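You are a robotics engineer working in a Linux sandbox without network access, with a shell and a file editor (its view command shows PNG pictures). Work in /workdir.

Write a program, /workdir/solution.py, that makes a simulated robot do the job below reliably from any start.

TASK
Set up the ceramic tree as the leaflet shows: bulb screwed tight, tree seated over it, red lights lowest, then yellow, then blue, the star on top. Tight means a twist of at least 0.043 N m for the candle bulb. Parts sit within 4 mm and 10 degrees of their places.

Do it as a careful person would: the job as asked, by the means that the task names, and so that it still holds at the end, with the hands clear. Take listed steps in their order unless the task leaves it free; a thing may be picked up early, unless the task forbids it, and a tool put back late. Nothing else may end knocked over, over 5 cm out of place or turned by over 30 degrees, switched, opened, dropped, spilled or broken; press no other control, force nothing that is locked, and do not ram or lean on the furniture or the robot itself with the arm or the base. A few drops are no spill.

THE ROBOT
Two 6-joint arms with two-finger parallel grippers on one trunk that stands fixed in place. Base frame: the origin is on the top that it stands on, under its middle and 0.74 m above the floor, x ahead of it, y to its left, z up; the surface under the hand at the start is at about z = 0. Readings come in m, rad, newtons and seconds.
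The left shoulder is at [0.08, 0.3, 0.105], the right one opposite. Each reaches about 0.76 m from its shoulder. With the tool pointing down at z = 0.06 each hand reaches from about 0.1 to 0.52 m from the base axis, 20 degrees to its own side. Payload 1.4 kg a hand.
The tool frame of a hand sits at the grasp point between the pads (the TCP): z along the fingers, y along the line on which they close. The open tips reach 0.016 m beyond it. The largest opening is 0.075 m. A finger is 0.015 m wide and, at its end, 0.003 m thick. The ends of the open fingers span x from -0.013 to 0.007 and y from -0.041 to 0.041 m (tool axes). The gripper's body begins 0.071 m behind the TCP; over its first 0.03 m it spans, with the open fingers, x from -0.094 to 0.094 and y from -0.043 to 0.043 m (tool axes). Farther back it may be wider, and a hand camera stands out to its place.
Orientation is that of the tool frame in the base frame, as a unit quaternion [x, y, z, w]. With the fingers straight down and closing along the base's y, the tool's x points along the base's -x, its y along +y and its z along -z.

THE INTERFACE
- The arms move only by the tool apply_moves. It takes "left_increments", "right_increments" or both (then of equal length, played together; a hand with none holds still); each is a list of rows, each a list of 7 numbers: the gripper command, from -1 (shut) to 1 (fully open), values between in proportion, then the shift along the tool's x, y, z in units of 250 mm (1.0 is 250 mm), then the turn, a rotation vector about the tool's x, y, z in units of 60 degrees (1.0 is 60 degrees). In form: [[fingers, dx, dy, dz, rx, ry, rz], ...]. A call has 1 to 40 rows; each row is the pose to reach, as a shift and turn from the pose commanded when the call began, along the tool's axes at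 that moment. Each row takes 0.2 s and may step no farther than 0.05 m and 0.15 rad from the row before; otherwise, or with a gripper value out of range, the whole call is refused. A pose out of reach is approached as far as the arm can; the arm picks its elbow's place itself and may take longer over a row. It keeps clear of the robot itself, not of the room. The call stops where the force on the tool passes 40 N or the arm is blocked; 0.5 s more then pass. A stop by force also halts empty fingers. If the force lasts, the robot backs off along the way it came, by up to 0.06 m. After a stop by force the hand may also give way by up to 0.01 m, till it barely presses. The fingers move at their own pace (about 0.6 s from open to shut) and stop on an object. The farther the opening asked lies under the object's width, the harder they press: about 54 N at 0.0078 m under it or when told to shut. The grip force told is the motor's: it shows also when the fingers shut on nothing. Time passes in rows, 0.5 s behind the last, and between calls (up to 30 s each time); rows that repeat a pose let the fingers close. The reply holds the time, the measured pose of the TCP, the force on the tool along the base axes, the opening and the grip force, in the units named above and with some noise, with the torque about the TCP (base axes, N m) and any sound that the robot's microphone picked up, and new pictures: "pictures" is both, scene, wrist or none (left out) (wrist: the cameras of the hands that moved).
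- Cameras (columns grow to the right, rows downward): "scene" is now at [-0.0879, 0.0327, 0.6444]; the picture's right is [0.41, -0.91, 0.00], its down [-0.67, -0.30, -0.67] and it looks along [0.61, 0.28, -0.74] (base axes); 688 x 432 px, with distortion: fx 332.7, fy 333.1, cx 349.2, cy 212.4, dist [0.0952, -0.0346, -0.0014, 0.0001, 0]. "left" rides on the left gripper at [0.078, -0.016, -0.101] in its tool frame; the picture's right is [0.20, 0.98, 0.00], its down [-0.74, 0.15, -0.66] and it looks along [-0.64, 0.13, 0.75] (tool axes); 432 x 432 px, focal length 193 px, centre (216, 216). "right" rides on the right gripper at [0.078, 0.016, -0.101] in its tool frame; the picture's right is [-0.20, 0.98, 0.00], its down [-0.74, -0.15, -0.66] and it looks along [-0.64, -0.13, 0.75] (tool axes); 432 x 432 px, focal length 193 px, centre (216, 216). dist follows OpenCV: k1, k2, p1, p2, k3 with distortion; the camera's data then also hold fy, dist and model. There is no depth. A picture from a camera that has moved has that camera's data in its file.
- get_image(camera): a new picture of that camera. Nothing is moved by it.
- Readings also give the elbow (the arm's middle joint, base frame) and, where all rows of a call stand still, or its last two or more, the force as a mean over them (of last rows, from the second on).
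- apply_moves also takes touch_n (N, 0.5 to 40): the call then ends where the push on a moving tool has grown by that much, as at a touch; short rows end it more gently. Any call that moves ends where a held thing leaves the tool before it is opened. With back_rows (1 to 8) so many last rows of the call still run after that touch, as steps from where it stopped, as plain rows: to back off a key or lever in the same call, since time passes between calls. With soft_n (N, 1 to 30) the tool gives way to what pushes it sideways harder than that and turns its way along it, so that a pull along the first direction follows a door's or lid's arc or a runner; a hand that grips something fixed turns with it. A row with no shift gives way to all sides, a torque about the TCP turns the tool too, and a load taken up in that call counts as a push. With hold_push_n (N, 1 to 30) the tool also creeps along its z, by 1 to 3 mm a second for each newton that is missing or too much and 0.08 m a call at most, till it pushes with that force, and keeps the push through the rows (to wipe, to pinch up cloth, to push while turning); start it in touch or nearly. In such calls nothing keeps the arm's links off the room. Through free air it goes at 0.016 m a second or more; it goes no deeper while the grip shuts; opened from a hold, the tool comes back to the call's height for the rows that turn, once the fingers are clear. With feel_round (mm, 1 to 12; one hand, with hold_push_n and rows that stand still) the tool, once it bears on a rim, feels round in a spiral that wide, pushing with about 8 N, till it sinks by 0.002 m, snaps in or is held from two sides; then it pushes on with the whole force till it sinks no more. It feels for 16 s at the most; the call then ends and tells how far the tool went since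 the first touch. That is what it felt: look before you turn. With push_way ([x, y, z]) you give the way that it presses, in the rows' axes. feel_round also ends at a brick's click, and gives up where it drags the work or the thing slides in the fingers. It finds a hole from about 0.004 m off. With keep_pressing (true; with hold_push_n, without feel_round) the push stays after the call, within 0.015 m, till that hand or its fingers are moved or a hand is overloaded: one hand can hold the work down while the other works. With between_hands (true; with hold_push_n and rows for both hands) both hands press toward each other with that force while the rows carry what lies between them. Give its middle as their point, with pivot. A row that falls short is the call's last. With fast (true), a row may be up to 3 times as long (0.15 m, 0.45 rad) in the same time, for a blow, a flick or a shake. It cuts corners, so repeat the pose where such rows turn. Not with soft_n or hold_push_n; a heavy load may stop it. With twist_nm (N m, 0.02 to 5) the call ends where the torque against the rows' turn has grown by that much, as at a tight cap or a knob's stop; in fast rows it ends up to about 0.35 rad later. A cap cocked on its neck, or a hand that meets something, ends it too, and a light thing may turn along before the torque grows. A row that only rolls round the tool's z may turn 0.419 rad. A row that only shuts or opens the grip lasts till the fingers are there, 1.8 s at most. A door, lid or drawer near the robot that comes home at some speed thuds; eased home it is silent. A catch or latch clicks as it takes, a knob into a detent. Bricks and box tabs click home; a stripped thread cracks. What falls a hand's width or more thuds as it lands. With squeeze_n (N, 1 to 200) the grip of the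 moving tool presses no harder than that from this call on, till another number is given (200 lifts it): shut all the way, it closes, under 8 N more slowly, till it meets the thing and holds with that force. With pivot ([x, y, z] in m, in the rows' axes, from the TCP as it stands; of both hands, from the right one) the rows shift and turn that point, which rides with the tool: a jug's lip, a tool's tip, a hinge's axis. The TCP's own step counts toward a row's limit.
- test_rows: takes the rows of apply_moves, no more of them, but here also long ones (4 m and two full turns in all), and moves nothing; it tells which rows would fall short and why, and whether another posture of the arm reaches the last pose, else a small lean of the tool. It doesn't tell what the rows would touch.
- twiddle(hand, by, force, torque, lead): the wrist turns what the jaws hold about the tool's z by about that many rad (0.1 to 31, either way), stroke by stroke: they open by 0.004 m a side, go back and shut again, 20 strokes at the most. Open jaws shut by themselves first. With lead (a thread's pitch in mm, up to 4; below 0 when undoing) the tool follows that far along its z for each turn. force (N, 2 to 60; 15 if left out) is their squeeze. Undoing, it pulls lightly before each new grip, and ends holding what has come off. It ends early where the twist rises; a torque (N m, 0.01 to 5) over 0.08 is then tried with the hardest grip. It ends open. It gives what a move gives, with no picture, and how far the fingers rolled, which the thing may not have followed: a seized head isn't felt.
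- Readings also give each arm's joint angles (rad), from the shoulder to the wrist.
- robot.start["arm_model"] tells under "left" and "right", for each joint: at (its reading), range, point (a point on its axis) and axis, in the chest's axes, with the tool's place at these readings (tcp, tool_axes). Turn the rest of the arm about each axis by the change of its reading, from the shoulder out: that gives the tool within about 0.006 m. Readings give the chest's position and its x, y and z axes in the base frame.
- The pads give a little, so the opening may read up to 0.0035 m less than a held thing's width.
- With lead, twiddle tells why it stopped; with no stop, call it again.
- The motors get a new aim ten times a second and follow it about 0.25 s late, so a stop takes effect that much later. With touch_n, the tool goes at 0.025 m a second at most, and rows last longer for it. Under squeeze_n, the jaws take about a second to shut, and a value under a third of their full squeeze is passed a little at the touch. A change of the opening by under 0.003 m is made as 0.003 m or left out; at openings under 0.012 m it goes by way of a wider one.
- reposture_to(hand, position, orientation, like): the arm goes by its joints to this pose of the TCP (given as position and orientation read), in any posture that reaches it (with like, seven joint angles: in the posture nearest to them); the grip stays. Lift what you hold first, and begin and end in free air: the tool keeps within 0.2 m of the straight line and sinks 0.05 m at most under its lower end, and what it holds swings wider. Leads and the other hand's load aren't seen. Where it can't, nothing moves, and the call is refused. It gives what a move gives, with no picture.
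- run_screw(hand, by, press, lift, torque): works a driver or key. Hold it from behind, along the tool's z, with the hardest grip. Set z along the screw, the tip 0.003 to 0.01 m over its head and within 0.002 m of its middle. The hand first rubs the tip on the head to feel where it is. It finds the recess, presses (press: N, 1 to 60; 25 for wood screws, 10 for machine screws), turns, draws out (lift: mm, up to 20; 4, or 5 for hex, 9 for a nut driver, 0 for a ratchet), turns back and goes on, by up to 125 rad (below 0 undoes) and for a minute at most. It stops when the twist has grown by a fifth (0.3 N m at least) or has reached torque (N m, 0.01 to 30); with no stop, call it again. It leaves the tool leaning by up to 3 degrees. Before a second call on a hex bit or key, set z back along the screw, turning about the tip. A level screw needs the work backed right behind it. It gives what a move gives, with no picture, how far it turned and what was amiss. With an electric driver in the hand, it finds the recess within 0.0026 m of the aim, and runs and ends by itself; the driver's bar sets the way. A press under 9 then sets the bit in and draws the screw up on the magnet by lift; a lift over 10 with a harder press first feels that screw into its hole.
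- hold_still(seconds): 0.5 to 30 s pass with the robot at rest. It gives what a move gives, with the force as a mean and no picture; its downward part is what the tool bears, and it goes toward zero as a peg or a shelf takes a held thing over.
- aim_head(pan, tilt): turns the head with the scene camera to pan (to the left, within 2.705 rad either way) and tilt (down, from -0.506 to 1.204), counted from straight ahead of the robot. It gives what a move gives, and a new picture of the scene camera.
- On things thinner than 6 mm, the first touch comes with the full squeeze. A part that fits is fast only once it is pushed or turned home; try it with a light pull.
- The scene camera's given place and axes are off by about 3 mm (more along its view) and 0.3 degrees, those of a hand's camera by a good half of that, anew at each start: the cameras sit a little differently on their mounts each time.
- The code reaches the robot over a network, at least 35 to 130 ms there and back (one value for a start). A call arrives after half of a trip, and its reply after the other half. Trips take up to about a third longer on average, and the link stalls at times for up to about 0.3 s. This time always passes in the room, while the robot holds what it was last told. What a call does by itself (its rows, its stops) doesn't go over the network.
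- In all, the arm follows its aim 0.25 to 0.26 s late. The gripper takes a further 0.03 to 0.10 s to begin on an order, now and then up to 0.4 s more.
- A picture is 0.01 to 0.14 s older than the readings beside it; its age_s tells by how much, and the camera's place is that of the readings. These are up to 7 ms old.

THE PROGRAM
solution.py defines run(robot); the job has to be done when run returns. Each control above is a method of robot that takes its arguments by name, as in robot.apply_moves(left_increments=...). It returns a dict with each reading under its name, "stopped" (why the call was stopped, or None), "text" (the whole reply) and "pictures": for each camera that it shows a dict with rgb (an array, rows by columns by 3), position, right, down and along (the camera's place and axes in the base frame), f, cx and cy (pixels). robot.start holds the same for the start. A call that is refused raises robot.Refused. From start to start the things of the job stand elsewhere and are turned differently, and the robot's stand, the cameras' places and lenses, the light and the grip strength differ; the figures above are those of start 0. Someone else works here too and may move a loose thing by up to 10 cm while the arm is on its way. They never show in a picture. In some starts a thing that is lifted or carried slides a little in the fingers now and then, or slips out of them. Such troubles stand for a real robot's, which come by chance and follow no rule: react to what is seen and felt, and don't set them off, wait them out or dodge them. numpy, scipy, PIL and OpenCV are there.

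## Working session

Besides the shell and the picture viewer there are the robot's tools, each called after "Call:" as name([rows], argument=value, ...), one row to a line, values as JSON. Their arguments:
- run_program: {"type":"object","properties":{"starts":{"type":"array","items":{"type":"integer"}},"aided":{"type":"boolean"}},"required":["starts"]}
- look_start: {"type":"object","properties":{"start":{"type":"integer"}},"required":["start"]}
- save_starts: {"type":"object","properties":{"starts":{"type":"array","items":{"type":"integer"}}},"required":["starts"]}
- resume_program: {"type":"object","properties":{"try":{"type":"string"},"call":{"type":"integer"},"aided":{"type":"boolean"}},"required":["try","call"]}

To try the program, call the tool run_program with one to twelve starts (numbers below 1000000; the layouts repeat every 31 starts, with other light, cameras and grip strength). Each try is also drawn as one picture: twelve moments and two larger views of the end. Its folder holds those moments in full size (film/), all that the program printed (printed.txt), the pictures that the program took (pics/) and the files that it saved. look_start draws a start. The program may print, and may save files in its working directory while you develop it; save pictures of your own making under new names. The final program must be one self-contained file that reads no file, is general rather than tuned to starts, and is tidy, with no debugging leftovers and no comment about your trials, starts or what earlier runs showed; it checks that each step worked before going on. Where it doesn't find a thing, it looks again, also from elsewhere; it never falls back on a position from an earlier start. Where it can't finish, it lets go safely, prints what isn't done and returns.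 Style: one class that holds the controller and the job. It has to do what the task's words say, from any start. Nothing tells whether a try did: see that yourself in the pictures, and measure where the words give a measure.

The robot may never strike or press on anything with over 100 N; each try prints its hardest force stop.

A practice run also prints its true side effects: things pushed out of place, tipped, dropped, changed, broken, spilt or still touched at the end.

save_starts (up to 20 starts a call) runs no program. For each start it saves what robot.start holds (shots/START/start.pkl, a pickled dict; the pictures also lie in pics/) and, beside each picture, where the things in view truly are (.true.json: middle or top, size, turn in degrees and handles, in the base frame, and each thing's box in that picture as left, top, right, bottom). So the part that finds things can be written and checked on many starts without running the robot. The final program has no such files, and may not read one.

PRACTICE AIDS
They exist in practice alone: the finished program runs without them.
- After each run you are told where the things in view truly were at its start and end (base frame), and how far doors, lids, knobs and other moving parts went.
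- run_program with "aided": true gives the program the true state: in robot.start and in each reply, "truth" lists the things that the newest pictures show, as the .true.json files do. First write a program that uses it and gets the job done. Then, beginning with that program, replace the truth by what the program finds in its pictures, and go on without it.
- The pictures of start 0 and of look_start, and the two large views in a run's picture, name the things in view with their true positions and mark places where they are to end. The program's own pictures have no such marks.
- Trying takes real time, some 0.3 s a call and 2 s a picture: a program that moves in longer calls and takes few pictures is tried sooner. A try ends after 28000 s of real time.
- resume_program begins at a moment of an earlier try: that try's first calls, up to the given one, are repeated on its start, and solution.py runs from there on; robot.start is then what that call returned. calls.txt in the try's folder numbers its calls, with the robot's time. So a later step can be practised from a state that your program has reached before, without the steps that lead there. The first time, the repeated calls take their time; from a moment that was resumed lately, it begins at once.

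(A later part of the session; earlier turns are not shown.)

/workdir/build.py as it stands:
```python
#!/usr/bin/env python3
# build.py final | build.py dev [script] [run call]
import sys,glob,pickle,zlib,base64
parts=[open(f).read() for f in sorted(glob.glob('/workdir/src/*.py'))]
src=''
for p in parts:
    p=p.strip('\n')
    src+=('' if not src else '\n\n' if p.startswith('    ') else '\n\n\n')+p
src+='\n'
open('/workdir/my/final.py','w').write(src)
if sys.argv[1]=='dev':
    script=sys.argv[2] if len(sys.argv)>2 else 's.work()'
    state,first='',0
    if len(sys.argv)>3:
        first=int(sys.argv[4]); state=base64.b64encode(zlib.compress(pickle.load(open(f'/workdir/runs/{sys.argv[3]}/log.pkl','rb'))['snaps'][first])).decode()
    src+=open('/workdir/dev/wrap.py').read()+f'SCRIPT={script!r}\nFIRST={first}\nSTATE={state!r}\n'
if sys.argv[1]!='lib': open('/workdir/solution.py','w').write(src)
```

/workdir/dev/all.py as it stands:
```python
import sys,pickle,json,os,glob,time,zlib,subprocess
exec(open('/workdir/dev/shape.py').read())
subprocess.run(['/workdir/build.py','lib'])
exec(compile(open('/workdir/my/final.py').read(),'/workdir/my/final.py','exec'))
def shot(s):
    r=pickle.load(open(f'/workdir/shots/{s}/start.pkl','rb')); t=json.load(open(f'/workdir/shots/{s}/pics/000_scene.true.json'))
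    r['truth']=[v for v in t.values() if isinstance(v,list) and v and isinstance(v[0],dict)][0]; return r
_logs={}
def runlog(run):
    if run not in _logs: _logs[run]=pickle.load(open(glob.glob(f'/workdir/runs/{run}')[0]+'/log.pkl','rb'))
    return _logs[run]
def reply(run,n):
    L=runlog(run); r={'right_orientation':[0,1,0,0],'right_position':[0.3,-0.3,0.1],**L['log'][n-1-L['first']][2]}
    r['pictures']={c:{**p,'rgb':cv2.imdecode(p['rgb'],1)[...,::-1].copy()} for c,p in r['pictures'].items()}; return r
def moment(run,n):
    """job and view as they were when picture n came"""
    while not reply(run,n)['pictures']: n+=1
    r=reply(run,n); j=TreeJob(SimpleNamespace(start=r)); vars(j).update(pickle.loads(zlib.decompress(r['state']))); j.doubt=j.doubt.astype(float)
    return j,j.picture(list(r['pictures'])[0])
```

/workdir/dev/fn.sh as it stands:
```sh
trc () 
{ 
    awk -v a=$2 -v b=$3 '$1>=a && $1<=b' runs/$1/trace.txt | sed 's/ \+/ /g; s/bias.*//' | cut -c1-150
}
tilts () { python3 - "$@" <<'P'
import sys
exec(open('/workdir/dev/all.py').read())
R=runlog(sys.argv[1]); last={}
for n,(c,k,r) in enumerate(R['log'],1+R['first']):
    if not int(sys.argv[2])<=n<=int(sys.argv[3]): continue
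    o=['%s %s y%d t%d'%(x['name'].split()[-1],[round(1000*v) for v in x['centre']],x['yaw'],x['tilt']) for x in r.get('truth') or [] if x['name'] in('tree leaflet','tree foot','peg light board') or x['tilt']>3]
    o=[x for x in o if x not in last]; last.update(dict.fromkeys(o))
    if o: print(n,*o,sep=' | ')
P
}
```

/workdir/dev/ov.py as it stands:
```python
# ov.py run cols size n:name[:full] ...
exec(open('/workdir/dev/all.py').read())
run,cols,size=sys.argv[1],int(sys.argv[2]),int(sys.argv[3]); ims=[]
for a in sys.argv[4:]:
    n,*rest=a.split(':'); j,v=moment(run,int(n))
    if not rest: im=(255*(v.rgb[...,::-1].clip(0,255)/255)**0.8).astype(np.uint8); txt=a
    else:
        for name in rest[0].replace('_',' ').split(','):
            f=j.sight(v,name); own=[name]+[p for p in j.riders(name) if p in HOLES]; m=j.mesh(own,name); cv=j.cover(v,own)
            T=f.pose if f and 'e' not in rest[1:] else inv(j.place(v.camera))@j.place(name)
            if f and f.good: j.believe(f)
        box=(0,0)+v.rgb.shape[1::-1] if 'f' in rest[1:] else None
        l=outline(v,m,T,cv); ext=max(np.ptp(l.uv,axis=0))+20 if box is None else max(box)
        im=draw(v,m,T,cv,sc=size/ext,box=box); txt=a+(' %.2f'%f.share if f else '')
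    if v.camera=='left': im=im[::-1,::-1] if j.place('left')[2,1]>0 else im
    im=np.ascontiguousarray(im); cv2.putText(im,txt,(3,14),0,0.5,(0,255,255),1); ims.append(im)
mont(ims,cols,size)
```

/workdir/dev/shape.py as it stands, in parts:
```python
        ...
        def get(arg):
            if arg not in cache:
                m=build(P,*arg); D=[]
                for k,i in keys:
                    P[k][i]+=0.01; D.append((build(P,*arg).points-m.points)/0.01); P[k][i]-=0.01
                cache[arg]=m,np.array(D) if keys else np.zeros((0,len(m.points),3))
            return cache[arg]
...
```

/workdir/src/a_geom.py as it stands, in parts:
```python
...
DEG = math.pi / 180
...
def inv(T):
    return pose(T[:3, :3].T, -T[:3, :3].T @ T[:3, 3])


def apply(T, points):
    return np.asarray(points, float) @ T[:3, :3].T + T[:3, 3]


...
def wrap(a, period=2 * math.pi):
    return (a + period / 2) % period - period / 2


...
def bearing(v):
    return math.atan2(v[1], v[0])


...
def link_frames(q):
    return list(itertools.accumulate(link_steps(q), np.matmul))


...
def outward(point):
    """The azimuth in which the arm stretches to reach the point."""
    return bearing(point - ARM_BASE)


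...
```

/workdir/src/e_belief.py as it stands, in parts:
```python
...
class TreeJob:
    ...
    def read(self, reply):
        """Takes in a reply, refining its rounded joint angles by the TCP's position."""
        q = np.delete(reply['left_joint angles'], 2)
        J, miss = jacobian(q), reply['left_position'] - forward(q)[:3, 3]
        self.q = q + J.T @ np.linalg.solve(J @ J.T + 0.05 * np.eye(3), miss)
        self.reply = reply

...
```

View /workdir/runs/033_start224/film.png

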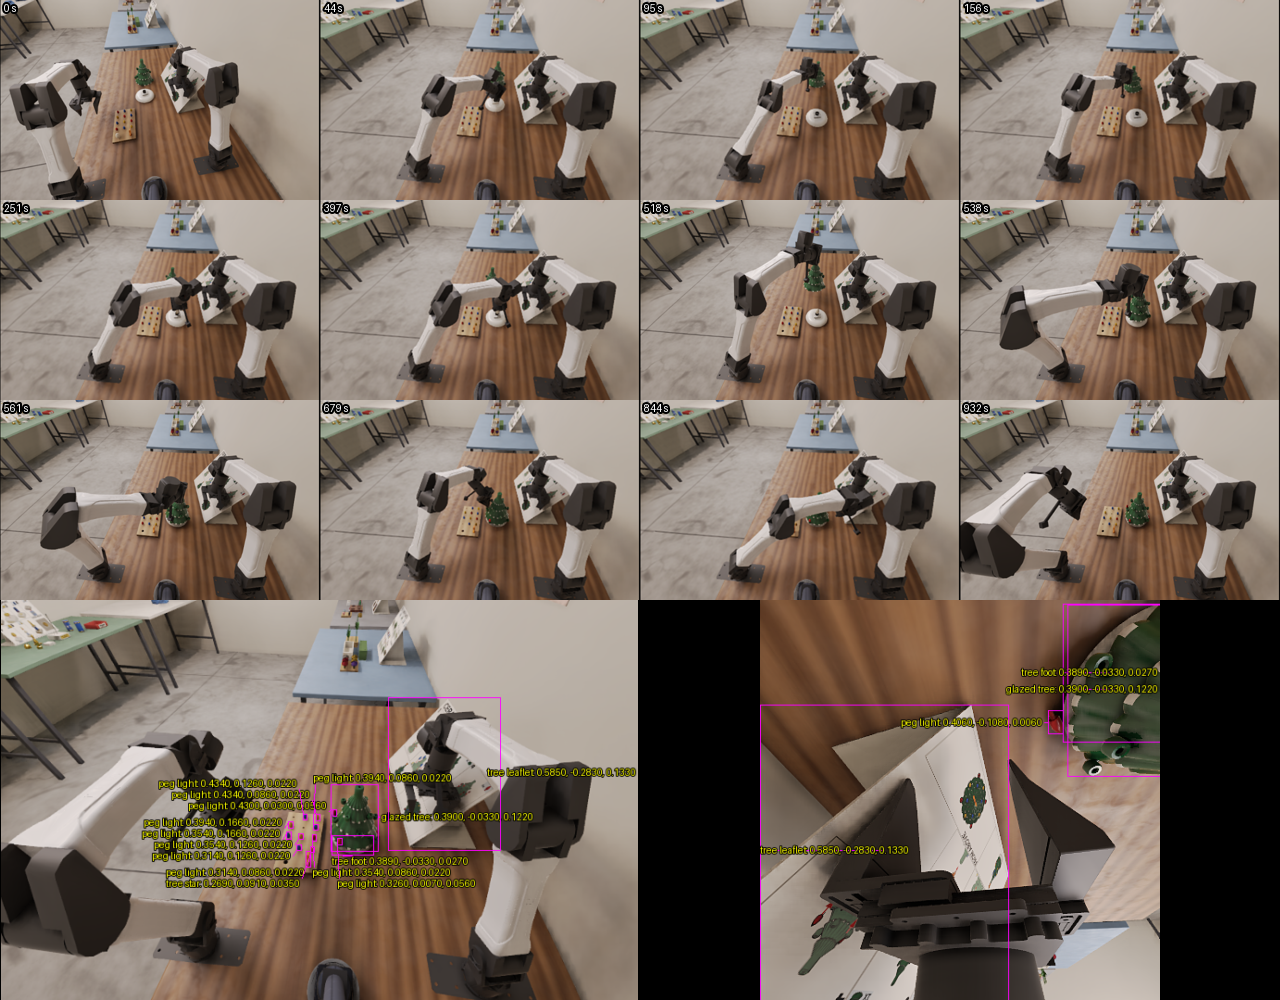

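```bash
cd /workdir; ls runs/033_start224/film; . dev/fn.sh; trc 033_start224 360 400; trc 033_start224 425 476 | awk 'NR%2'
```

```text
00_0s.png
01_44s.png
02_95s.png
03_156s.png
04_251s.png
05_397s.png
06_518s.png
07_538s.png
08_561s.png
09_679s.png
10_844s.png
11_932s.png
360 move 4 by [ 0.7 0.9 -1.3] err [ 0.6 -0. -0. ] 
361 saw board sh 0.67 n 716 sur 1.2 [-0.2 -0.7 -0.2 -0. 0. 0.2] at [345.4 121.7 0.1] err
361 saw red light 2 sh 0.97 n 45 sur 1.2 [-1.8 0.5 -0.5 -0.4 -1.6 -0.3] at [390.4 121.5 6. ] err
361 > shut red light 2 45 t=703
363 saw board sh 0.68 n 700 sur 3.2 [ 0.4 1. -0. -0. 0.1 -0.1] at [345.4 121.6 0.1] err
363 saw red light 2 sh 0.85 n 35 sur 1.6 [ 0. 0. 0.3 -1.9 -2.2 0.4] at [390.5 121.5 6.2] err
364 move 10 by [ 0. 0.3 20. ] err [ 0.2 -0.8 3.2] 
365 move 8 by [ 0. 0.7 40. ] err [0.5 0.9 1.5] 
366 saw board sh 0.82 n 611 sur 0.6 [ 0.3 0.6 0. 0.1 -0. -0.1] at [345.4 121.6 0.1] err
366 saw red light 2 sh 0.90 n 56 sur 1.3 [-1.6 0.6 -0.1 -0.8 -1.6 0.2] at [389.3 122.1 62. ] err
366 > insert red light 2 tree t=712
366 > travel tree t=712
367 move 21 by [ -63.5 -216.9 85.8] err [-1. 0.2 -3.1] 
368 saw tree sh 0.68 n 775 sur 1.0 [ 0.7 0.4 -0.2 -0.1 0.2 -0.1] at [385.8 -38.1 27.5] err
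369 move 2 by [ 2.3 -6.2 -25.7] err [ 0.5 0.6 -0.4] 
370 move 2 by [ 2.8 -5. -23.1] err [ 1. -1.4 -0.2] 
371 move 2 by [ 2.8 -5.9 -23.4] err [ 0.5 0.1 -1.6] 
372 move 2 by [ 1.9 -3.4 -25.1] err [ -1. 3.6 -16.1] 
373 saw tree sh 0.70 n 653 sur 1.2 [-0.6 0.2 -0.9 0.1 0.1 -0.2] at [385.8 -38.1 27.4] err
374 TEXT ['the left forearm leant on something, up to 6 N']
374 move 6 by [ -2.3 3.6 -26. ] err [ -4.7 8.4 -22.7] 
375 move 6 by [ -4.7 8.4 -22.7] err [ -4.7 8.4 -22.7] 
376 saw tree sh 0.69 n 617 sur 1.3 [-0.5 0.3 -1. 0. 0.1 -0.1] at [385.8 -38.1 27.3] err
376 saw red light 2 sh 0.81 n 64 sur 1.4 [-0.2 0.1 -0.1 1.9 4.7 1.3] at [ 350.4 -112.1 84.1] err
377 move 6 by [ -5.1 8.3 -23.3] err [ -5.1 8.3 -23.2] 
378 move 6 by [ -5. 8.3 -23.1] err [ -5. 8.3 -23.1] 
379 saw tree sh 0.69 n 620 sur 0.7 [ 0. 0.2 -0.5 -0. 0.1 -0.1] at [385.8 -38.1 27.3] err
379 saw red light 2 sh 0.78 n 64 sur 1.3 [-0.1 -0. -0. 1.8 4.6 0.9] at [ 350.5 -112. 84. ] err
380 move 6 by [ -5. 8.3 -23.2] err [ -5. 8.3 -23.2] 
381 move 6 by [ -5. 8.3 -23.1] err [ -5. 8.3 -23.1] 
382 saw tree sh 0.70 n 619 sur 0.4 [-0. 0.2 -0.3 0. 0. -0. ] at [385.8 -38. 27.3] err
382 saw red light 2 sh 0.81 n 62 sur 1.3 [-0.1 0. -0. 2. 4.6 0.6] at [ 350.5 -112.1 84. ] err
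383 move 7 by [ -4.7 8.2 -34.1] err [ -4.7 8.2 -34.1] 
384 move 7 by [ -4.6 8.2 -34. ] err [ -4.6 8.2 -34. ] 
385 saw tree sh 0.69 n 625 sur 0.6 [-0.2 0.1 -0.5 0. 0.1 -0.1] at [385.8 -38. 27.3] err
385 saw red light 2 sh 0.82 n 62 sur 1.2 [ 0.3 -0.1 0.1 1.9 4.2 0.6] at [ 350.6 -112. 84. ] err
386 move 7 by [ -4.6 8.2 -34.1] err [ -4.6 8.2 -34.1] 
387 move 7 by [ -4.5 8.2 -33.9] err [ -4.5 8.2 -33.9] 
388 saw tree sh 0.70 n 620 sur 0.5 [-0.1 0.2 -0.5 0. 0.1 -0. ] at [385.8 -38. 27.2] err
388 saw red light 2 sh 0.83 n 64 sur 1.0 [-0.1 0.1 0. 1.7 3.8 0.4] at [ 350.6 -112. 83.9] err
389 move 7 by [ -4.5 8.2 -34. ] err [ -4.5 8.2 -34. ] 
390 TEXT ['the left forearm leant on something, up to 4 N']
390 move 7 by [ -4.4 8.2 -33.8] err [ -4.4 8.2 -33.8] 
391 TEXT ['the left forearm leant on something, up to 4 N']
391 saw tree sh 0.70 n 624 sur 0.6 [-0.2 0.2 -0.5 0. 0.1 -0. ] at [385.8 -38. 27.2] err
391 saw red light 2 sh 0.83 n 63 sur 1.2 [ 0.3 -0.1 0.1 2.1 4.4 0.5] at [ 350.7 -112. 83.9] err
392 TEXT ['the left forearm leant on something, up to 4 N']
392 move 24 by [ -4.5 8. -42.4] err [ -4.5 8. -42.4] 
393 TEXT ['the left forearm leant on something, up to 4 N']
393 move 4 by [0. 0. 0.] err [ 4.1 -2.3 -9.4] 
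394 saw tree sh 0.67 n 657 sur 2.2 [ 0.5 -0.7 2.1 -0.1 -0.2 -0.1] at [385.8 -38.1 27.3] err
394 saw red light 2 sh 0.84 n 56 sur 0.9 [-1.1 0.4 -0.4 -1.1 -2.5 0. ] at [ 345.8 -108.8 93.4] err
395 move 16 by [ -0. -0.7 -38.4] err [ -3.5 6.1 -32.1] 
396 move 7 by [ -4.6 12.1 -35.8] err [ -1.5 10.6 -32.4] 
397 move 7 by [ -1.6 10.6 -32.5] err [ -1.8 10.5 -32.8] 
398 saw tree sh 0.69 n 593 sur 1.0 [ 1.3 1. -0. -0. -0. 0.1] at [385.8 -38. 27.3] err
398 saw red light 2 sh 0.81 n 61 sur 1.4 [0.3 0. 0.1 2.3 4.7 0.4] at [ 346.4 -115.1 83.1] err
399 move 7 by [ -1.2 11.1 -32.6] err [ -0.5 12.6 -30.9] 
400 move 7 by [ -0.7 12.5 -31. ] err [ -0. 13.2 -30. ] 
425 move 8 by [-14.1 17.5 -38.3] err [-12.2 17.2 -37.1] 
427 saw tree sh 0.69 n 605 sur 0.8 [-0.8 -0.9 0.2 -0.1 -0. -0.1] at [385.9 -38. 27.3] err
428 move 7 by [-12.3 16.4 -37.2] err [-11. 17.2 -36.4] 
430 saw tree sh 0.69 n 605 sur 0.8 [-0.8 -0.6 0.5 0. 0. -0.1] at [385.9 -38. 27.3] err
431 TEXT ['the left forearm leant on something, up to 6 N']
432 move 4 by [0. 0. 0.] err [ -4.2 13.1 -18.7] 
433 saw red light 2 sh 0.89 n 51 sur 1.0 [-1.6 0.9 -0.5 -0.9 -1.8 -0. ] at [ 359.2 -144.4 97.6] err
435 move 10 by [-17.6 54.8 -41.8] err [ -7. 23.6 -35.9] 
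437 saw tree sh 0.67 n 617 sur 1.0 [ 1.1 1.2 0.2 0.1 -0.1 0.1] at [385.9 -38. 27.4] err
438 move 7 by [ -6.4 23.7 -35.2] err [ -6.1 21.9 -34.9] 
440 saw tree sh 0.68 n 610 sur 0.6 [ 0.8 0.5 -0.2 -0. -0. 0. ] at [386. -38. 27.4] err
441 move 7 by [ -6.1 21.8 -35.1] err [ -6.5 22. -34.8] 
443 saw tree sh 0.66 n 613 sur 0.7 [ 0.7 0.5 0.2 0. -0. 0.1] at [386. -38. 27.4] err
444 move 26 by [ -6.5 21.8 -43.2] err [ -8.6 23.6 -41.4] 
446 saw tree sh 0.69 n 745 sur 0.7 [ 0.1 -0.5 0.5 -0.1 0. 0. ] at [386. -38. 27.4] err
447 move 18 by [ -0. -0.8 -43.4] err [ -9.2 15.3 -33.8] 
449 move 8 by [ -9.5 21.2 -37.8] err [ -9.3 20.7 -38. ] 
450 saw red light 2 sh 0.82 n 58 sur 0.7 [-0.5 0.1 -0.2 0.1 0.2 0.2] at [ 359.5 -124.9 85.4] err
452 move 8 by [ -9. 20.7 -37.1] err [ -9.1 20.6 -36.9] 
453 saw red light 2 sh 0.84 n 60 sur 0.5 [-0.9 0.4 -0.4 0. 0.1 0.3] at [ 359.5 -124.5 84.9] err
455 move 8 by [ -9.2 20.7 -37. ] err [ -8.7 19.5 -37. ] 
456 saw red light 2 sh 0.87 n 55 sur 0.4 [-0.6 0.3 -0.2 0.1 0.3 0.2] at [ 359.4 -123.1 85.4] err
458 move 4 by [0. 0. 0.] err [ -4.8 11.9 -19.3] 
459 saw red light 2 sh 0.88 n 52 sur 1.0 [-1. 0.7 -0.3 -1. -2. -0. ] at [ 366.1 -140.6 99.2] err
460 SETBACK insert the red light 2 does not go in
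461 move 9 by [ 0. 0.3 15. ] err [ -3.2 7.1 -22.6] 
463 saw tree sh 0.81 n 111 sur 0.8 [ 0.5 0.1 0.1 0.1 0. -0.1] at [386.1 -37.9 27.4] err
463 > travel t=909
465 saw leaflet sh 0.56 n 162 sur 1.2 [-0.2 1. -0.5 0.1 -0. 0.2] at [ 578.6 -286. 5.3] yaw-175 err
465 sight scene board none
465 sight scene board BAD sh 0.27 n 73 sur 2.7 [-17.8 21.1 0.7 0. -0. -3.2]
465 saw board sh 0.46 n 75 sur 0.7 [ 1.4 0.4 1.5 -0. 0. 0. ] at [345.3 121.7 0.1] err
466 sight left board none
466 > set_light 4 t=914
466 > travel tree t=914
468 TEXT ['stopped in row 1 (left hand): the arm was blocked; the commanded pose is now the measured one']
468 > recover t=917
468 > recover t=917
468 > recover t=917
468 > recover t=917
468 > wind_up t=917
468 > insert red light 2 board t=917
469 move 35 by [ -9.2 278.8 -107.4] err [ 11.1 241.7 -222.8] 
471 move 37 by [ 10. 242.4 -242.1] err [ 10.1 242.4 -239.5] 
472 saw red light 2 sh 0.91 n 52 sur 0.9 [-1.1 0.7 -0.4 -0.9 -1.8 -0. ] at [ 395.7 -131.3 270.2] err
473 move 4 by [0. 0. 0.] err [ -9.8 -12.7 -26.7] 
474 move 3 by [0. 0. 0.] err [-7.6 12.9 38.7] 
475 > travel t=926
```

```bash
cd /workdir; cat src/c_shapes.py
```

```text
# Rim radius and height, top radius and height, depth and rise of the notches between the lobes,
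# height and lean of the snow patches.
TIERS = ((73.1, 0.3, 38.9, 48, 5.8, -0.1, 7.2, 3.0), (57.7, 44.8, 27.8, 92, 2.4, 1.3, 7.1, 2.4),
         (42.6, 87.8, 12.1, 135, 1.7, 2.0, 6.2, 2.1), (30.1, 125.0, 11.0, 154, 10.0, 15.0, 4.6, 2.6))
NECK_TOP = 186.6
CUP_DEPTH = 9.5
# Distance from the axis, height of a seated light's tip, and angle of the first of the four cups.
CUP_RINGS = {RED: (75, 12, 45), YELLOW: (60, 57, 0), BLUE: (45, 100, 45)}
CUPS = {colour: [pose(p=(heading((first + 90 * i) * DEG) * r + UP * z) * MM) for i in range(4)]
        for colour, (r, z, first) in CUP_RINGS.items()}
STAR_SEAT = pose(p=UP * 0.177)
TREE_SEAT = pose(p=UP * 0.028)
BULB_SEAT = pose(p=UP * 0.042)
BULB_THREAD = 0.006
BOARD_TOP = 16
BOARD_HOLES = {RED: [(-85, -40), (-45, 0), (-5, 40), (35, -40)],
               YELLOW: [(-85, 40), (-45, -40), (-5, 0), (35, 40)],
               BLUE: [(-85, 0), (-45, 40), (-5, -40), (35, 0)],
               GLASS: [(80, -30)], ORANGE: [(80, 35)]}
STEM = [(0, 0), (1.7, 0), (2.2, 1.4), (2.4, 10)]


def tier_mesh(index):
    radius, z, top_radius, top, notch, rise, patch, lean = TIERS[index]
    steps = np.array([-0.5, -0.177, 0, 0.177])
    a = (np.arange(16)[:, None] + steps + index / 2).ravel() * math.pi / 8
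    dip = np.tile(1 - np.cos(steps * math.pi), 16)
    rim, low = radius - notch * dip, z + rise * dip
    colour = np.full((3, 64), GREEN)
    colour[1] = np.tile([GREEN, WHITE, WHITE, GREEN], 16)
    rings = (radius / 2, z + 5), (rim, low), (rim - lean, low + patch), (top_radius, top)
    return loft([np.c_[r * np.cos(a), r * np.sin(a), h + 0 * a] for r, h in rings], colour)


def holed(wall, top, sides):
    """A green post with the hole for a stem in its top."""
    return lathe(wall + [(4.0, top), (2.6, top - 1.2), (2.9, top - 10), (0, top - 10)],
                 [GREEN] * (len(wall) + 1) + [HOLE] * 2, sides)


def tree_mesh():
    cup = holed([(0, -8), (3.1, -8), (7.7, -2.0), (7.6, 7.9), (5.5, CUP_DEPTH)], CUP_DEPTH, 12)
    neck = holed([(11.4, 152), (11.5, NECK_TOP - 1), (10.8, NECK_TOP)], NECK_TOP, 24)
    return joined([tier_mesh(i) for i in range(4)] + [neck]
                  + [placed(cup, T) for ring in CUPS.values() for T in ring])


def foot_mesh():
    side, rim, top = 20.7, 10.5, 52.5
    dome = lathe([(0, 5), (68.0, 5.7), (64.2, 15), (55.2, 24), (45.0, 28), (0, 28)], WHITE, 40)
    socket = lathe([(rim + 1, 39.05), (rim, 39.15), (rim, top), (6, top), (6, 43), (0, 43)],
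                   [WHITE] + [DARK] * 4, 24)
    return joined([dome, block(-side, side, -side, side, 28, 39, WHITE, True), socket])


def board_mesh():
    def hole(radius):
        return lathe([(r, BOARD_TOP + 0.05) for r in (radius + 1.25, radius, 0)], [WOOD, HOLE], 10)

    return joined([block(-105, 105, -60, 60, 0, BOARD_TOP, WOOD, True)]
                  + [placed(hole(6.5 if colour == GLASS else 2.9), pose(p=(x * MM, y * MM, 0)))
                     for colour, holes in BOARD_HOLES.items() for x, y in holes])


def light_mesh(colour):
    return lathe(STEM + [(5.0, 10.0), (5.8, 12), (6.1, 17), (5.8, 22), (4.2, 27), (1.6, 31.9),
                         (0, 33.7)], colour, 12)


def bulb_mesh():
    return lathe([(0, 0), (2.4, 0), (5.3, 2.0), (5.3, 11), (8.1, 12.7), (11.0, 19.9), (11.0, 24),
                  (10.7, 32), (8.1, 42), (2.1, 49.7), (0, 49.7)], [BRASS] * 3 + [GLASS] * 7)


def star_mesh():
    a = np.arange(10) * math.pi / 5 + math.pi / 2
    corners = np.tile([21.1, 10.2], 5)[:, None] * np.c_[np.cos(a), np.sin(a)]
    plate = loft([np.c_[corners * size, np.full(10, 3.1 * side)]
                  for size, side in ((0.001, -1.12), (1, -1), (1, 1), (0.001, 1.12))], ORANGE)
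    stem = lathe(STEM + [(5.7, 9.9), (5.8, 13), (4.7, 20), (1.6, 27)], ORANGE, 12)
    return joined([placed(plate, pose(rx(math.pi / 2), 35.9 * MM * UP)), stem])


def leaflet_mesh():
    """The leaflet's leaning plate with its darkest drawings, and the plate on which it stands."""
    def drawing(corners):
        ring = np.c_[corners, np.full(len(corners), 0.2)]
        return loft([ring, 0.001 * ring + 0.999 * ring.mean(0)], GREEN)

    a = np.arange(16) * math.pi / 8
    plate = joined([block(-210, 210, 0, 303, -3, 0, WHITE),
                    drawing((96, 44) + 31 * np.c_[np.cos(a), np.sin(a)]),
                    drawing([(-129, 21), (-85, 21), (-107, 72)]),
                    drawing([(28, 203), (64, 203), (46, 246)])])
    return joined([placed(plate, pose(rx(60 * DEG), (0, -0.095, 0.003))),
                   block(-210, 210, -94, 96, 0, 3, WHITE)])


def finger_mesh(opening):
    y = opening / 2 / MM
    rings = np.array([[[back, y + inner, z], [5.8, y + inner, z], [5.8, y + outer, z],
                       [0.6 * back, y + 0.7 * outer + 0.3 * inner, z]]
                      for z, inner, outer, back in ((-49, 3.2, 23.06, -63.1),
                                                    (-11.4, 0.7, 7.45, -29), (15, 0, 2.66, -6.3))])
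    rings = np.concatenate([rings, 0.01 * rings[-1:] + 0.99 * rings[-1].mean(0)])
    return joined([loft(rings, DARK), loft(rings[:, ::-1] * [1, -1, 1], DARK)])


def hand_mesh(opening):
    y = opening / 2 / MM
    return joined([finger_mesh(opening), block(-80, 8, y + 3, y + 26, -80, -45, DARK),
                   block(-80, 8, -y - 26, -y - 3, -80, -45, DARK),
                   block(-94, 14, -40, 40, -170, -68, DARK)])


def arm_mesh(q):
    """The links and the hand camera, generously sized, to tell what they hide."""
    frames = link_frames(q)
    return joined([placed(block(-45, 45, -50, 50, -120, 310, DARK), frames[1]),
                   placed(block(-45, 285, -42, 42, 0, 100, DARK), frames[2]),
                   placed(block(-35, 120, -42, 42, -42, 75, DARK), frames[3]),
                   placed(block(0, 95, -32, 5, -135, -85, DARK), frames[6])])


MESHES = {'tree': tree_mesh(), 'foot': foot_mesh(), 'board': board_mesh(),
          'leaflet': leaflet_mesh(), GLASS: bulb_mesh(), ORANGE: star_mesh(),
          **{colour: light_mesh(colour) for colour in CUPS}}

# What the hand keeps clear of: upright pillars, each as x, y, top and radius.
PILLARS = {
    'tree': [(0, 0, z, r) for z, r in ((10, 73), (20, 65), (30, 57), (54, 58), (64, 52), (96, 44),
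                                       (108, 36), (136, 30), (146, 23), (156, 15), (189, 11.5))]
    + [(*(T[:3, 3] / MM + UP * 10.5), 7.6) for ring in CUPS.values() for T in ring],
    'foot': [(0, 0, 17, 68), (0, 0, 29, 56), (0, 0, 40, 28), (0, 0, 54, 10.6)],
    'board': [(x, y, BOARD_TOP, 38) for x in (-78, -26, 26, 78) for y in (-31, 31)],
    GLASS: [(0, 0, 42, 11), (0, 0, 51, 6)],
    ORANGE: [(x, 0, 58 if x == 0 else 45, 4) for x in (-17, -9, 0, 9, 17)],
    **{colour: [(0, 0, 34, 5.9)] for colour in CUPS}}


def hand_balls(opening):
    """Balls (x, y, z, radius) in the tool's frame that fill the hand and its line of sight."""
    balls = []
    for z in (13.5, 8, 2, -5, -13, -22, -33, -46, -62):
        r = np.interp(z, (-49, -11.4, 15), (12, 3.7, 1.4))
        back = np.interp(z, (-71, -11.4, 15), (-85, -29, -6.3))
        balls += [(x, side * (opening / 2 / MM + r), z, r)
                  for x in np.linspace(back + r, 7 - r, 5) for side in (-1, 1)]
    balls += [(-77, side * (opening / 2 / MM + 10), -56, 10) for side in (-1, 1)]
    balls += [(x, y, -86, 17) for x in (-80, -54, -28, -2) for y in (-27, 0, 27)]
    balls += [(-44, 0, z, 36) for z in (-125, -166)]
    balls += [(25, -10, -118, 16), (52, -14, -115, 16), (82, -16, -108, 18)]
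    balls += list(np.outer(np.linspace(0.15, 0.85, 12), (78, -16, -101, 0)))
    return np.array(balls) * MM


def distances(points, obstacles):
    """How far each point is from the nearest of the obstacles: pillars, and the leaflet's wedge."""
    pillars, leaflet = obstacles
    x, y, z = np.split(apply(inv(leaflet), points), 3, -1)
    slope = np.maximum.reduce([0.5 * z - 0.866 * (y + 0.096), np.abs(y) - 0.096, z - 0.265])
    side = np.linalg.norm(points[..., None, :2] - pillars[:, :2], axis=-1) - pillars[:, 3]
    side = np.concatenate([side, np.abs(x) - 0.21], -1)
    above = np.concatenate([points[..., 2:] - pillars[:, 2], slope], -1)
    outside = (side > 0) & (above > 0)
    return np.where(outside, np.hypot(side, above), np.maximum(side, above)).min(-1)


def clearance(balls, obstacles):
    """The least distance from the balls to the obstacles and the table."""
    return (np.minimum(distances(balls[:, :3], obstacles), balls[:, 2]) - balls[:, 3]).min()


def moved(T, balls):
    """Balls or pillars as they lie with their frame at the pose T."""
    return np.c_[apply(T, balls[:, :3]), balls[:, 3]]
```

View /workdir/runs/033_start224/film/10_844s.png

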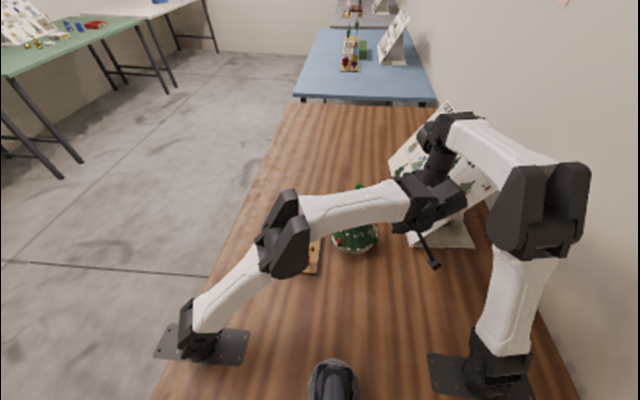

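```bash
cd /workdir; cat > /tmp/q.py <<'P'
exec(open('/workdir/dev/all.py').read())
np.set_printoptions(precision=3,suppress=True,linewidth=160)
R=runlog('033_start224')
for n in (370,371,372,374,376,394,398,425,433,450,461,462,464,467,468,469,471):
    r=R['log'][n-1-R['first']][2]
    if 'left_joint angles' not in r: continue
    q=np.array(r['left_joint angles'])
    F=link_frames(q)
    top=np.array([0.386,-0.038,0.2146])
    print(n,q,'az-out %.0f'%(wrap(bearing(F[6][:3,2])-outward(F[6][:3,3]))/DEG),'top in fore',(apply(inv(F[2]),top)*1000).round(),'in l3',(apply(inv(F[3]),top)*1000).round(),'in l4',(apply(inv(F[4]),top)*1000).round(),'tool',(apply(inv(F[6]),top)*1000).round(), r['left_contact_force'])
P
python3 /tmp/q.py
```

```text
370 [1.185 0.595 0.    1.016 1.236 2.367 1.55 ] az-out -9 top in fore [  60.  175. -283.] in l3 [ 194.  175. -338.] in l4 [  56.  205. -338.] tool [-429.   90. -110.] [-0.4, 1.6, -2.1]
371 [1.183 0.663 0.    0.983 1.246 2.365 1.553] az-out -9 top in fore [  79.  174. -261.] in l3 [ 174.  174. -316.] in l4 [  40.  197. -316.] tool [-408.   81. -127.] [-0.8, 1.9, -0.2]
372 [1.183 0.688 0.    0.981 1.216 2.365 1.552] az-out -11 top in fore [  85.  174. -252.] in l3 [ 170.  174. -307.] in l4 [  30.  197. -307.] tool [-400.   75. -137.] [-0.9, 2.6, 1.2]
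374 [1.183 0.695 0.    0.986 1.187 2.367 1.552] az-out -12 top in fore [  87.  174. -249.] in l3 [ 171.  174. -303.] in l4 [  24.  198. -303.] tool [-399.   71. -142.] [-0.8, 3.4, 1.5]
376 [1.183 0.695 0.    0.986 1.187 2.367 1.552] az-out -12 top in fore [  87.  174. -249.] in l3 [ 171.  174. -303.] in l4 [  24.  198. -303.] tool [-399.   71. -142.] [-1.8, 3.4, 1.7]
394 [1.194 0.737 0.    0.874 1.304 2.382 1.557] az-out -8 top in fore [  96.  179. -233.] in l3 [ 129.  179. -303.] in l4 [   6.  187. -303.] tool [-392.   73. -161.] [0.5, 2.0, -0.9]
398 [1.194 0.716 0.    0.948 1.218 2.372 1.552] az-out -11 top in fore [  91.  179. -241.] in l3 [ 154.  179. -301.] in l4 [  13.  195. -301.] tool [-396.   69. -153.] [-1.3, 1.6, 0.4]
425 [1.171 0.73  0.    0.908 1.199 2.33  1.541] az-out -12 top in fore [  97.  169. -239.] in l3 [ 144.  169. -301.] in l4 [   4.  183. -301.] tool [-383.   92. -162.] [-0.7, 1.5, 0.5]
433 [1.175 0.756 0.    0.82  1.18  2.314 1.525] az-out -13 top in fore [ 102.  170. -229.] in l3 [ 114.  170. -301.] in l4 [ -28.  173. -301.] tool [-375.  105. -195.] [0.0, 2.1, -1.1]
450 [1.159 0.731 0.    0.904 1.182 2.321 1.52 ] az-out -12 top in fore [  98.  163. -240.] in l3 [ 145.  163. -301.] in l4 [   3.  178. -301.] tool [-379.   99. -163.] [0.1, -1.6, 1.4]
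461 [1.157 0.785 0.    0.696 1.14  2.325 1.491] az-out -15 top in fore [ 111.  163. -220.] in l3 [  77.  163. -301.] in l4 [ -66.  149. -301.] tool [-359.  117. -232.] [-1.5, 3.5, -2.5]
462 [1.157 0.794 0.    0.674 1.155 2.325 1.491] az-out -14 top in fore [ 113.  163. -217.] in l3 [  69.  163. -299.] in l4 [ -70.  147. -299.] tool [-356.  117. -236.] [-1.1, 3.5, -1.2]
464 [1.157 0.794 0.    0.67  1.157 2.325 1.491] az-out -14 top in fore [ 113.  163. -217.] in l3 [  68.  163. -299.] in l4 [ -71.  147. -299.] tool [-355.  118. -237.] [-0.6, -3.5, 2.3]
467 [1.072 0.867 0.    0.374 1.306 2.25  1.569] az-out -8 top in fore [ 137.  125. -196.] in l3 [  -7.  125. -278.] in l4 [-111.   99. -278.] tool [-296.  154. -277.] [1.3, -2.0, 1.4]
468 [1.073 0.876 0.    0.412 1.285 2.251 1.562] az-out -9 top in fore [ 139.  125. -193.] in l3 [   4.  125. -274.] in l4 [-103.  100. -274.] tool [-294.  150. -269.] [-2.1, 6.4, -4.8]
469 [1.073 0.614 0.    0.482 1.276 2.251 1.569] az-out -9 top in fore [  75.  125. -290.] in l3 [  12.  125. -389.] in l4 [ -96.  102. -389.] tool [-368.  239. -262.] [3.2, -7.2, 4.4]
471 [1.073 0.586 0.    0.522 1.241 2.25  1.566] az-out -10 top in fore [  67.  125. -300.] in l3 [  25.  125. -401.] in l4 [ -87.  102. -401.] tool [-375.  248. -253.] [1.1, -4.1, 3.1]
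```

```bash
cd /workdir; sed -i "s/q=np.array(r\['left_joint angles'\])/q=np.delete(r['left_joint angles'],2)/" /tmp/q.py; python3 /tmp/q.py; cat src/e_belief.py | sed -n 1,140p
```

```text
370 [1.185 0.595 1.016 1.236 2.367 1.55 ] az-out 64 top in fore [272. 175. -98.] in l3 [158. 175. -26.] in l4 [184.  62. -26.] tool [-106.   28.   18.] [-0.4, 1.6, -2.1]
371 [1.183 0.663 0.983 1.246 2.365 1.553] az-out 66 top in fore [260. 174. -79.] in l3 [137. 174. -30.] in l4 [168.  77. -30.] tool [-121.   31.    2.] [-0.8, 1.9, -0.2]
372 [1.183 0.688 0.981 1.216 2.365 1.552] az-out 66 top in fore [257. 174. -70.] in l3 [125. 174. -34.] in l4 [160.  85. -34.] tool [-129.   36.   -6.] [-0.9, 2.6, 1.2]
374 [1.183 0.695 0.986 1.187 2.367 1.552] az-out 65 top in fore [256. 174. -65.] in l3 [120. 174. -37.] in l4 [157.  89. -37.] tool [-132.   39.  -10.] [-0.8, 3.4, 1.5]
376 [1.183 0.695 0.986 1.187 2.367 1.552] az-out 65 top in fore [256. 174. -65.] in l3 [120. 174. -37.] in l4 [157.  89. -37.] tool [-132.   39.  -10.] [-1.8, 3.4, 1.7]
394 [1.194 0.737 0.874 1.304 2.382 1.557] az-out 68 top in fore [240. 179. -76.] in l3 [130. 179. -41.] in l4 [168.  82. -41.] tool [-126.   42.    2.] [0.5, 2.0, -0.9]
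398 [1.194 0.716 0.948 1.218 2.372 1.552] az-out 66 top in fore [248. 179. -67.] in l3 [120. 179. -41.] in l4 [160.  91. -41.] tool [-135.   42.   -6.] [-1.3, 1.6, 0.4]
425 [1.171 0.73  0.908 1.199 2.33  1.541] az-out 63 top in fore [247. 169. -71.] in l3 [123. 169. -45.] in l4 [151.  89. -45.] tool [-132.   48.  -15.] [-0.7, 1.5, 0.5]
433 [1.175 0.756 0.82  1.18  2.314 1.525] az-out 59 top in fore [237. 170. -81.] in l3 [128. 170. -61.] in l4 [155.  89. -61.] tool [-130.   65.  -12.] [0.0, 2.1, -1.1]
450 [1.159 0.731 0.904 1.182 2.321 1.52 ] az-out 62 top in fore [249. 163. -71.] in l3 [123. 163. -46.] in l4 [147.  86. -46.] tool [-128.   50.  -19.] [0.1, -1.6, 1.4]
461 [1.157 0.785 0.696 1.14  2.325 1.491] az-out 54 top in fore [226. 163. -98.] in l3 [136. 163. -83.] in l4 [156.  76. -83.] tool [-114.   89.  -10.] [-1.5, 3.5, -2.5]
462 [1.157 0.794 0.674 1.155 2.325 1.491] az-out 54 top in fore [223. 163. -99.] in l3 [137. 163. -84.] in l4 [157.  76. -84.] tool [-113.   90.   -9.] [-1.1, 3.5, -1.2]
464 [1.157 0.794 0.67  1.157 2.325 1.491] az-out 54 top in fore [ 223.  163. -100.] in l3 [137. 163. -84.] in l4 [158.  75. -84.] tool [-112.   90.   -9.] [-0.6, -3.5, 2.3]
467 [1.072 0.867 0.374 1.306 2.25  1.569] az-out 48 top in fore [ 199.  125. -133.] in l3 [174. 125. -95.] in l4 [156.  34. -95.] tool [-78.  95. -10.] [1.3, -2.0, 1.4]
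468 [1.073 0.876 0.412 1.285 2.251 1.562] az-out 49 top in fore [ 204.  125. -121.] in l3 [162. 125. -90.] in l4 [147.  42. -90.] tool [-85.  91. -19.] [-2.1, 6.4, -4.8]
469 [1.073 0.614 0.482 1.276 2.251 1.569] az-out 42 top in fore [ 201.  125. -223.] in l3 [ 258.  125. -124.] in l4 [ 221.  -18. -124.] tool [-25. 124.  55.] [3.2, -7.2, 4.4]
471 [1.073 0.586 0.522 1.241 2.25  1.566] az-out 41 top in fore [ 207.  125. -227.] in l3 [ 259.  125. -129.] in l4 [ 223.  -19. -129.] tool [-24. 129.  56.] [1.1, -4.1, 3.1]
# ---------------------------------------------------------------- the job

PARTS = {GLASS: ['bulb'], ORANGE: ['star'],
         **{colour: [f'{word} light {i}' for i in (1, 2, 3, 4)]
            for colour, word in ((RED, 'red'), (YELLOW, 'yellow'), (BLUE, 'blue'))}}
ORDER = ['bulb', 'tree', *PARTS[RED], *PARTS[YELLOW], *PARTS[BLUE], 'star']
HOLES = {name: pose(p=np.array([*hole, 4 if colour == GLASS else 6]) * MM)
         for colour, names in PARTS.items() for name, hole in zip(names, BOARD_HOLES[colour])}
KIND = {'leaflet': 'leaflet', 'board': 'board', 'foot': 'foot', 'tree': 'tree',
        **{name: colour for colour, names in PARTS.items() for name in names}}
MARKS = {'leaflet': [(96, -73, 41, 28, GREEN), (-107, -76, 36, 17, GREEN), (46, 13, 190, 15, GREEN),
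                     (-57, -37, 103, 20, GREEN), (146, 10, 185, 18, GREEN),
                     *[(x, -85, 20, 24, WHITE) for x in (-185, 0, 185)]],
         'board': [(x, y, 27, 6, colour) for colour in CUPS for x, y in BOARD_HOLES[colour]]
         + [(80, -30, 32, 11, WHITE), (80, 35, 42, 10, ORANGE)],
         'foot': [(0, 0, 20, 60, WHITE)] * 2 + [(0, 0, 48, 10, DARK)],
         'tree': [(0, 0, z, r, GREEN) for z, r in ((20, 55), (70, 42), (115, 28), (170, 12))]}
# How much of its outline has to show for a thing to count as seen, and as seen beyond doubt.
LEAST_SHARE = {'leaflet': 0.28, 'board': 0.34, 'foot': 0.48, 'tree': 0.4, GLASS: 0.42, ORANGE: 0.34,
               **dict.fromkeys(CUPS, 0.34)}
SURE_SHARE = 0.53

# The chain of frames from the table to the hand's camera, and how far each may be off.
ARM = {'base': spread(6, 6, 6, 1.2, 1.2, 0.7), 0: spread(0.5, 0.5, 0.5, 0.5, 0.5, 0.7),
       1: spread(1, 1, 1, 0.3, 0.7, 0.3), 2: spread(1, 1, 1, 0.3, 0.7, 0.3),
       3: spread(1, 1, 1, 0.3, 2.5, 0.3), 4: spread(0.7, 0.7, 0.7, 0.3, 0.3, 2),
       5: spread(0.7, 0.7, 0.7, 0.5, 0.5, 2), 'play': spread(0.8, 0.8, 0.8, 0.25, 0.25, 0.25),
       'tool': spread(0, 0, 0, 0, 0, 0), 'left': spread(1.5, 1.5, 1.7, 0.2, 0.2, 0.2)}
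SLOT = {name: slice(6 * i, 6 * i + 6) for i, name in enumerate([*ARM, 'scene', *KIND])}
ON_TABLE = spread(10, 10, 0.3, 0.2, 0.2, 6)
PROPPED_UP = spread(0, 0, 8, 2, 2, 0)
PUSHED = spread(40, 40, 0, 0, 0, 12)
IN_HOLE = spread(0.2, 0.2, 0.3, 0.5, 0.5, 2)
LEANING = spread(1.5, 1.5, 2.5, 15, 15, 0)
SLID = spread(4, 1, 4, 4, 12, 4)

PARKED = solve(aim((0.27, 0.28, 0.2), -35 * DEG, 65 * DEG))
RIGHT_TUCKED = aim((0.27, -0.33, 0.19), 0, 65 * DEG)
WORKPLACE = np.array([0.5, 0.13, 0.03])
LEAFLET_ASIDE = -0.19
TABLE_LEFT = 0.28
TREE_WEIGHT = 4.5
MOST_SETBACKS = 6
# Twice the twist that is asked for, on top of what the joints' friction shows in the reading.
TIGHT_READING = 2 * 0.043 + 0.045
GRIP_WIDTH = {'foot': 0.021, 'tree': 0.022, 'cup': 0.015, GLASS: 0.021, ORANGE: 0.007,
              **dict.fromkeys(CUPS, 0.0115)}
OPENING = {GLASS: 0.038, ORANGE: 0.04, **dict.fromkeys(CUPS, 0.024)}


class TreeJob:
    """The controller of the arms and the job that they do."""

    def __init__(self, robot):
        self.robot = robot
        self.read(robot.start)
        self.command, self.right_command = self.q, right_pose(self.reply)
        self.bias = self.free_bias = np.zeros(6)
        self.load = np.zeros(3)
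        self.opening = FULL_OPENING
        self.parent = {**dict(zip(ARM, [None, *ARM])), 'scene': None}
        self.local = {name: np.eye(4) for name in SLOT}
        self.doubt = np.zeros((6 * len(SLOT), 6 * len(SLOT)))
        for name, doubt in {**ARM, 'scene': spread(3, 3, 5, 0.3, 0.3, 0.3)}.items():
            self.loosen(name, doubt)
        self.head = np.eye(4)
        self.seats, self.homes, self.inspected = {}, {}, False
        self.setbacks, self.chance = 0, np.random.default_rng(0)

    # ------------------------------------------------------------ where things are

    def read(self, reply):
        """Takes in a reply, refining its rounded joint angles by the TCP's position."""
        q = np.delete(reply['left_joint angles'], 2)
        J, miss = jacobian(q), reply['left_position'] - forward(q)[:3, 3]
        self.q = q + J.T @ np.linalg.solve(J @ J.T + 0.05 * np.eye(3), miss)
        self.reply = reply

    def call(self, control, **arguments):
        try:
            self.read(getattr(self.robot, control)(**arguments))
        except self.robot.Refused as refusal:
            raise RuntimeError(f'the robot refuses: {refusal}') from refusal

    def chain(self, name, q=None):
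        """The pose of each frame on the way from the table to the named one."""
        steps = {'scene': self.head}
        names = [name]
        while self.parent[names[0]] is not None:
            names.insert(0, self.parent[names[0]])
        if names[0] == 'base':
            steps = dict(zip([*range(6), 'tool'], link_steps(self.q if q is None else q)))
        moves = [steps[n] @ self.local[n] if n in steps else self.local[n] for n in names]
        return dict(zip(names, itertools.accumulate(moves, np.matmul)))

    def place(self, name, q=None):
        return self.chain(name, q)[name]

    def spot(self, name):
        return self.place(name)[:3, 3]

    def things(self):
        return [name for name in KIND if name in self.parent]

    def riders(self, host):
        return [name for name in self.things() if self.parent[name] == host]

    def slopes(self, name, reference):
        """How the errors of all frames show in the pose of one frame as seen from another."""
        slopes, back = np.zeros((6, len(self.doubt))), inv(self.place(name))
        for end, sign in ((name, 1), (reference, -1)):
            for link, T in ({} if end is None else self.chain(end)).items():
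                slopes[:, SLOT[link]] += sign * adjoint(back @ T)
        return slopes

    def loosen(self, name, doubt):
        self.doubt[SLOT[name], SLOT[name]] += doubt

    def in_grip(self, name, doubt):
        """A doubt given about the TCP in the tool's axes, as a doubt of the gripped thing."""
        carry = adjoint(inv(self.place(name)) @ self.place('tool'))
        return carry @ doubt @ carry.T

    def assume(self, name, host, T, doubt):
        """Takes a thing to be at a pose on its host, whatever was known of it."""
        self.parent[name], self.local[name] = host, T
        self.doubt[SLOT[name]] = self.doubt[:, SLOT[name]] = 0
        self.loosen(name, doubt)

    def attach(self, name, host):
        """From now on the thing moves with this host."""
        change = np.eye(len(self.doubt))
        change[SLOT[name]] = self.slopes(name, host)
        self.doubt = change @ self.doubt @ change.T
        T = self.place(name)
        self.parent[name], self.local[name] = host, T if host is None else inv(self.place(host)) @ T

    def renew_play(self, share):
        """The play in the arm's joints takes a new value as they move."""
        kept = 1 - share
```

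```bash
cd /workdir; cat > /tmp/q.py <<'P'
exec(open('/workdir/dev/all.py').read())
np.set_printoptions(precision=3,suppress=True,linewidth=200)
R=runlog('033_start224')
for n in (1,368,373,376,382,391,394,398,427,433,450,463,465,472):
    r=R['log'][n-1-R['first']][2]
    o=[n]
    if 'state' in r and r['state']:
        s=pickle.loads(zlib.decompress(r['state']))
        o+=['cmd-q',s['command']-s['q'],'bias',s['bias']]
    o+=[{k:r.get(k) for k in ('right_position','right_contact_force','left_torque','left_elbow')}]
    print(*o)
print(R['log'][373][2].keys()); print(R['log'][373][2]['text'])
P
python3 /tmp/q.py; grep -n "^37[0-9]" runs/033_start224/calls.txt | cut -c1-200; python3 dev/ov.py 033_start224 3 420 368 373 391 433 463 465
```

```text
1 {'right_position': None, 'right_contact_force': None, 'left_torque': [0.06, -0.02, 0.07], 'left_elbow': [-0.0181, 0.3011, 0.3499]}
368 cmd-q [0.003 0.005 0.    0.001 0.006 0.003] bias [ 0.003  0.002 -0.    -0.001  0.005  0.004] {'right_position': None, 'right_contact_force': None, 'left_torque': [-0.03, 0.02, -0.03], 'left_elbow': [0.114, 0.1692, 0.3389]}
373 cmd-q [-0.     0.042 -0.009  0.021  0.003 -0.001] bias [ 0.     0.02  -0.005  0.006  0.003  0.   ] {'right_position': None, 'right_contact_force': None, 'left_torque': [-0.04, 0.01, 0.01], 'left_elbow': [0.1311, 0.126, 0.309]}
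376 cmd-q [ 0.003  0.046  0.045  0.018  0.001 -0.004] bias [ 0.001  0.03   0.015  0.01   0.002 -0.002] {'right_position': None, 'right_contact_force': None, 'left_torque': [-0.2, -0.06, -0.02], 'left_elbow': [0.1308, 0.1249, 0.308]}
382 cmd-q [ 0.001  0.064  0.085  0.026 -0.017 -0.012] bias [ 0.001  0.05   0.053  0.02  -0.007 -0.007] {'right_position': None, 'right_contact_force': None, 'left_torque': [-0.2, -0.07, -0.01], 'left_elbow': [0.1308, 0.1249, 0.308]}
391 cmd-q [-0.008  0.08   0.205 -0.047 -0.05  -0.029] bias [-0.003  0.067  0.12  -0.017 -0.029 -0.018] {'right_position': None, 'right_contact_force': None, 'left_torque': [-0.18, -0.05, 0.03], 'left_elbow': [0.1308, 0.1249, 0.308]}
394 cmd-q [-0.013  0.037  0.24  -0.122 -0.061 -0.026] bias [-0.003  0.067  0.12  -0.017 -0.029 -0.018] {'right_position': None, 'right_contact_force': None, 'left_torque': [0.0, 0.01, -0.03], 'left_elbow': [0.1331, 0.1172, 0.3009]}
398 cmd-q [-0.02   0.061  0.236 -0.102 -0.07  -0.033] bias [-0.009  0.064  0.12  -0.052 -0.044 -0.024] {'right_position': None, 'right_contact_force': None, 'left_torque': [-0.09, -0.05, -0.02], 'left_elbow': [0.1309, 0.1199, 0.304]}
427 cmd-q [-0.008  0.058  0.248 -0.11  -0.063 -0.022] bias [-0.015  0.06   0.12  -0.098 -0.06  -0.022] {'right_position': None, 'right_contact_force': None, 'left_torque': [-0.11, -0.04, 0.0], 'left_elbow': [0.1361, 0.119, 0.301]}
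433 cmd-q [-0.012  0.04   0.246 -0.116 -0.064 -0.011] bias [-0.014  0.06   0.12  -0.101 -0.061 -0.022] {'right_position': None, 'right_contact_force': None, 'left_torque': [-0.03, -0.04, -0.01], 'left_elbow': [0.1379, 0.1149, 0.297]}
450 cmd-q [-0.015  0.059  0.24  -0.101 -0.054 -0.021] bias [-0.016  0.058  0.12  -0.1   -0.057 -0.018] {'right_position': None, 'right_contact_force': None, 'left_torque': [-0.12, -0.02, 0.01], 'left_elbow': [0.138, 0.1198, 0.3022]}
463 cmd-q [ 0.015  0.047 -0.155  0.123  0.006  0.021] bias [ 0.005  0.017 -0.055  0.043  0.002  0.007] {'right_position': None, 'right_contact_force': None, 'left_torque': [0.03, 0.0, 0.01], 'left_elbow': [0.1441, 0.109, 0.2898]}
465 cmd-q [-1.138 -1.157  1.109  0.205 -0.992 -2.039] bias [-0.016 -0.006 -0.033  0.046 -0.017 -0.031] {'right_position': None, 'right_contact_force': None, 'left_torque': [0.09, 0.03, -0.04], 'left_elbow': [0.1441, 0.109, 0.2898]}
472 cmd-q [-0.563 -0.79   1.925 -1.271 -0.653 -1.492] bias [-0.023 -0.033  0.078 -0.052 -0.027 -0.061] {'right_position': None, 'right_contact_force': None, 'left_torque': [0.04, -0.03, -0.02], 'left_elbow': [0.1389, 0.1541, 0.325]}
dict_keys(['stopped', 'time', 'left_position', 'left_orientation', 'left_contact_force', 'left_torque', 'left_grip_width', 'left_finger_force', 'left_joint angles', 'left_elbow', 'left hand out of reach, approached as far as the arm can', "left joints allow a turn about the tool's z of", 'the left forearm leant on something, up to 6 N', 'head pan, tilt', 'stops so far', 'pictures', 'q', 'goal', 'command', 'free'])
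370:370 722.2 s apply_moves
371:371 723.4 s apply_moves
372:372 724.6 s apply_moves
373:373 725.4 s apply_moves
374:374 727.1 s apply_moves
375:375 728.5 s apply_moves
376:376 729.3 s apply_moves
377:377 730.7 s apply_moves
378:378 732.1 s apply_moves
379:379 732.9 s apply_movesTraceback (most recent call last):
  File "/tmp/q.py", line 12, in <module>
    print(R['log'][373][2].keys()); print(R['log'][373][2]['text'])
                                          ~~~~~~~~~~~~~~~~^^^^^^^^
KeyError: 'text'
```

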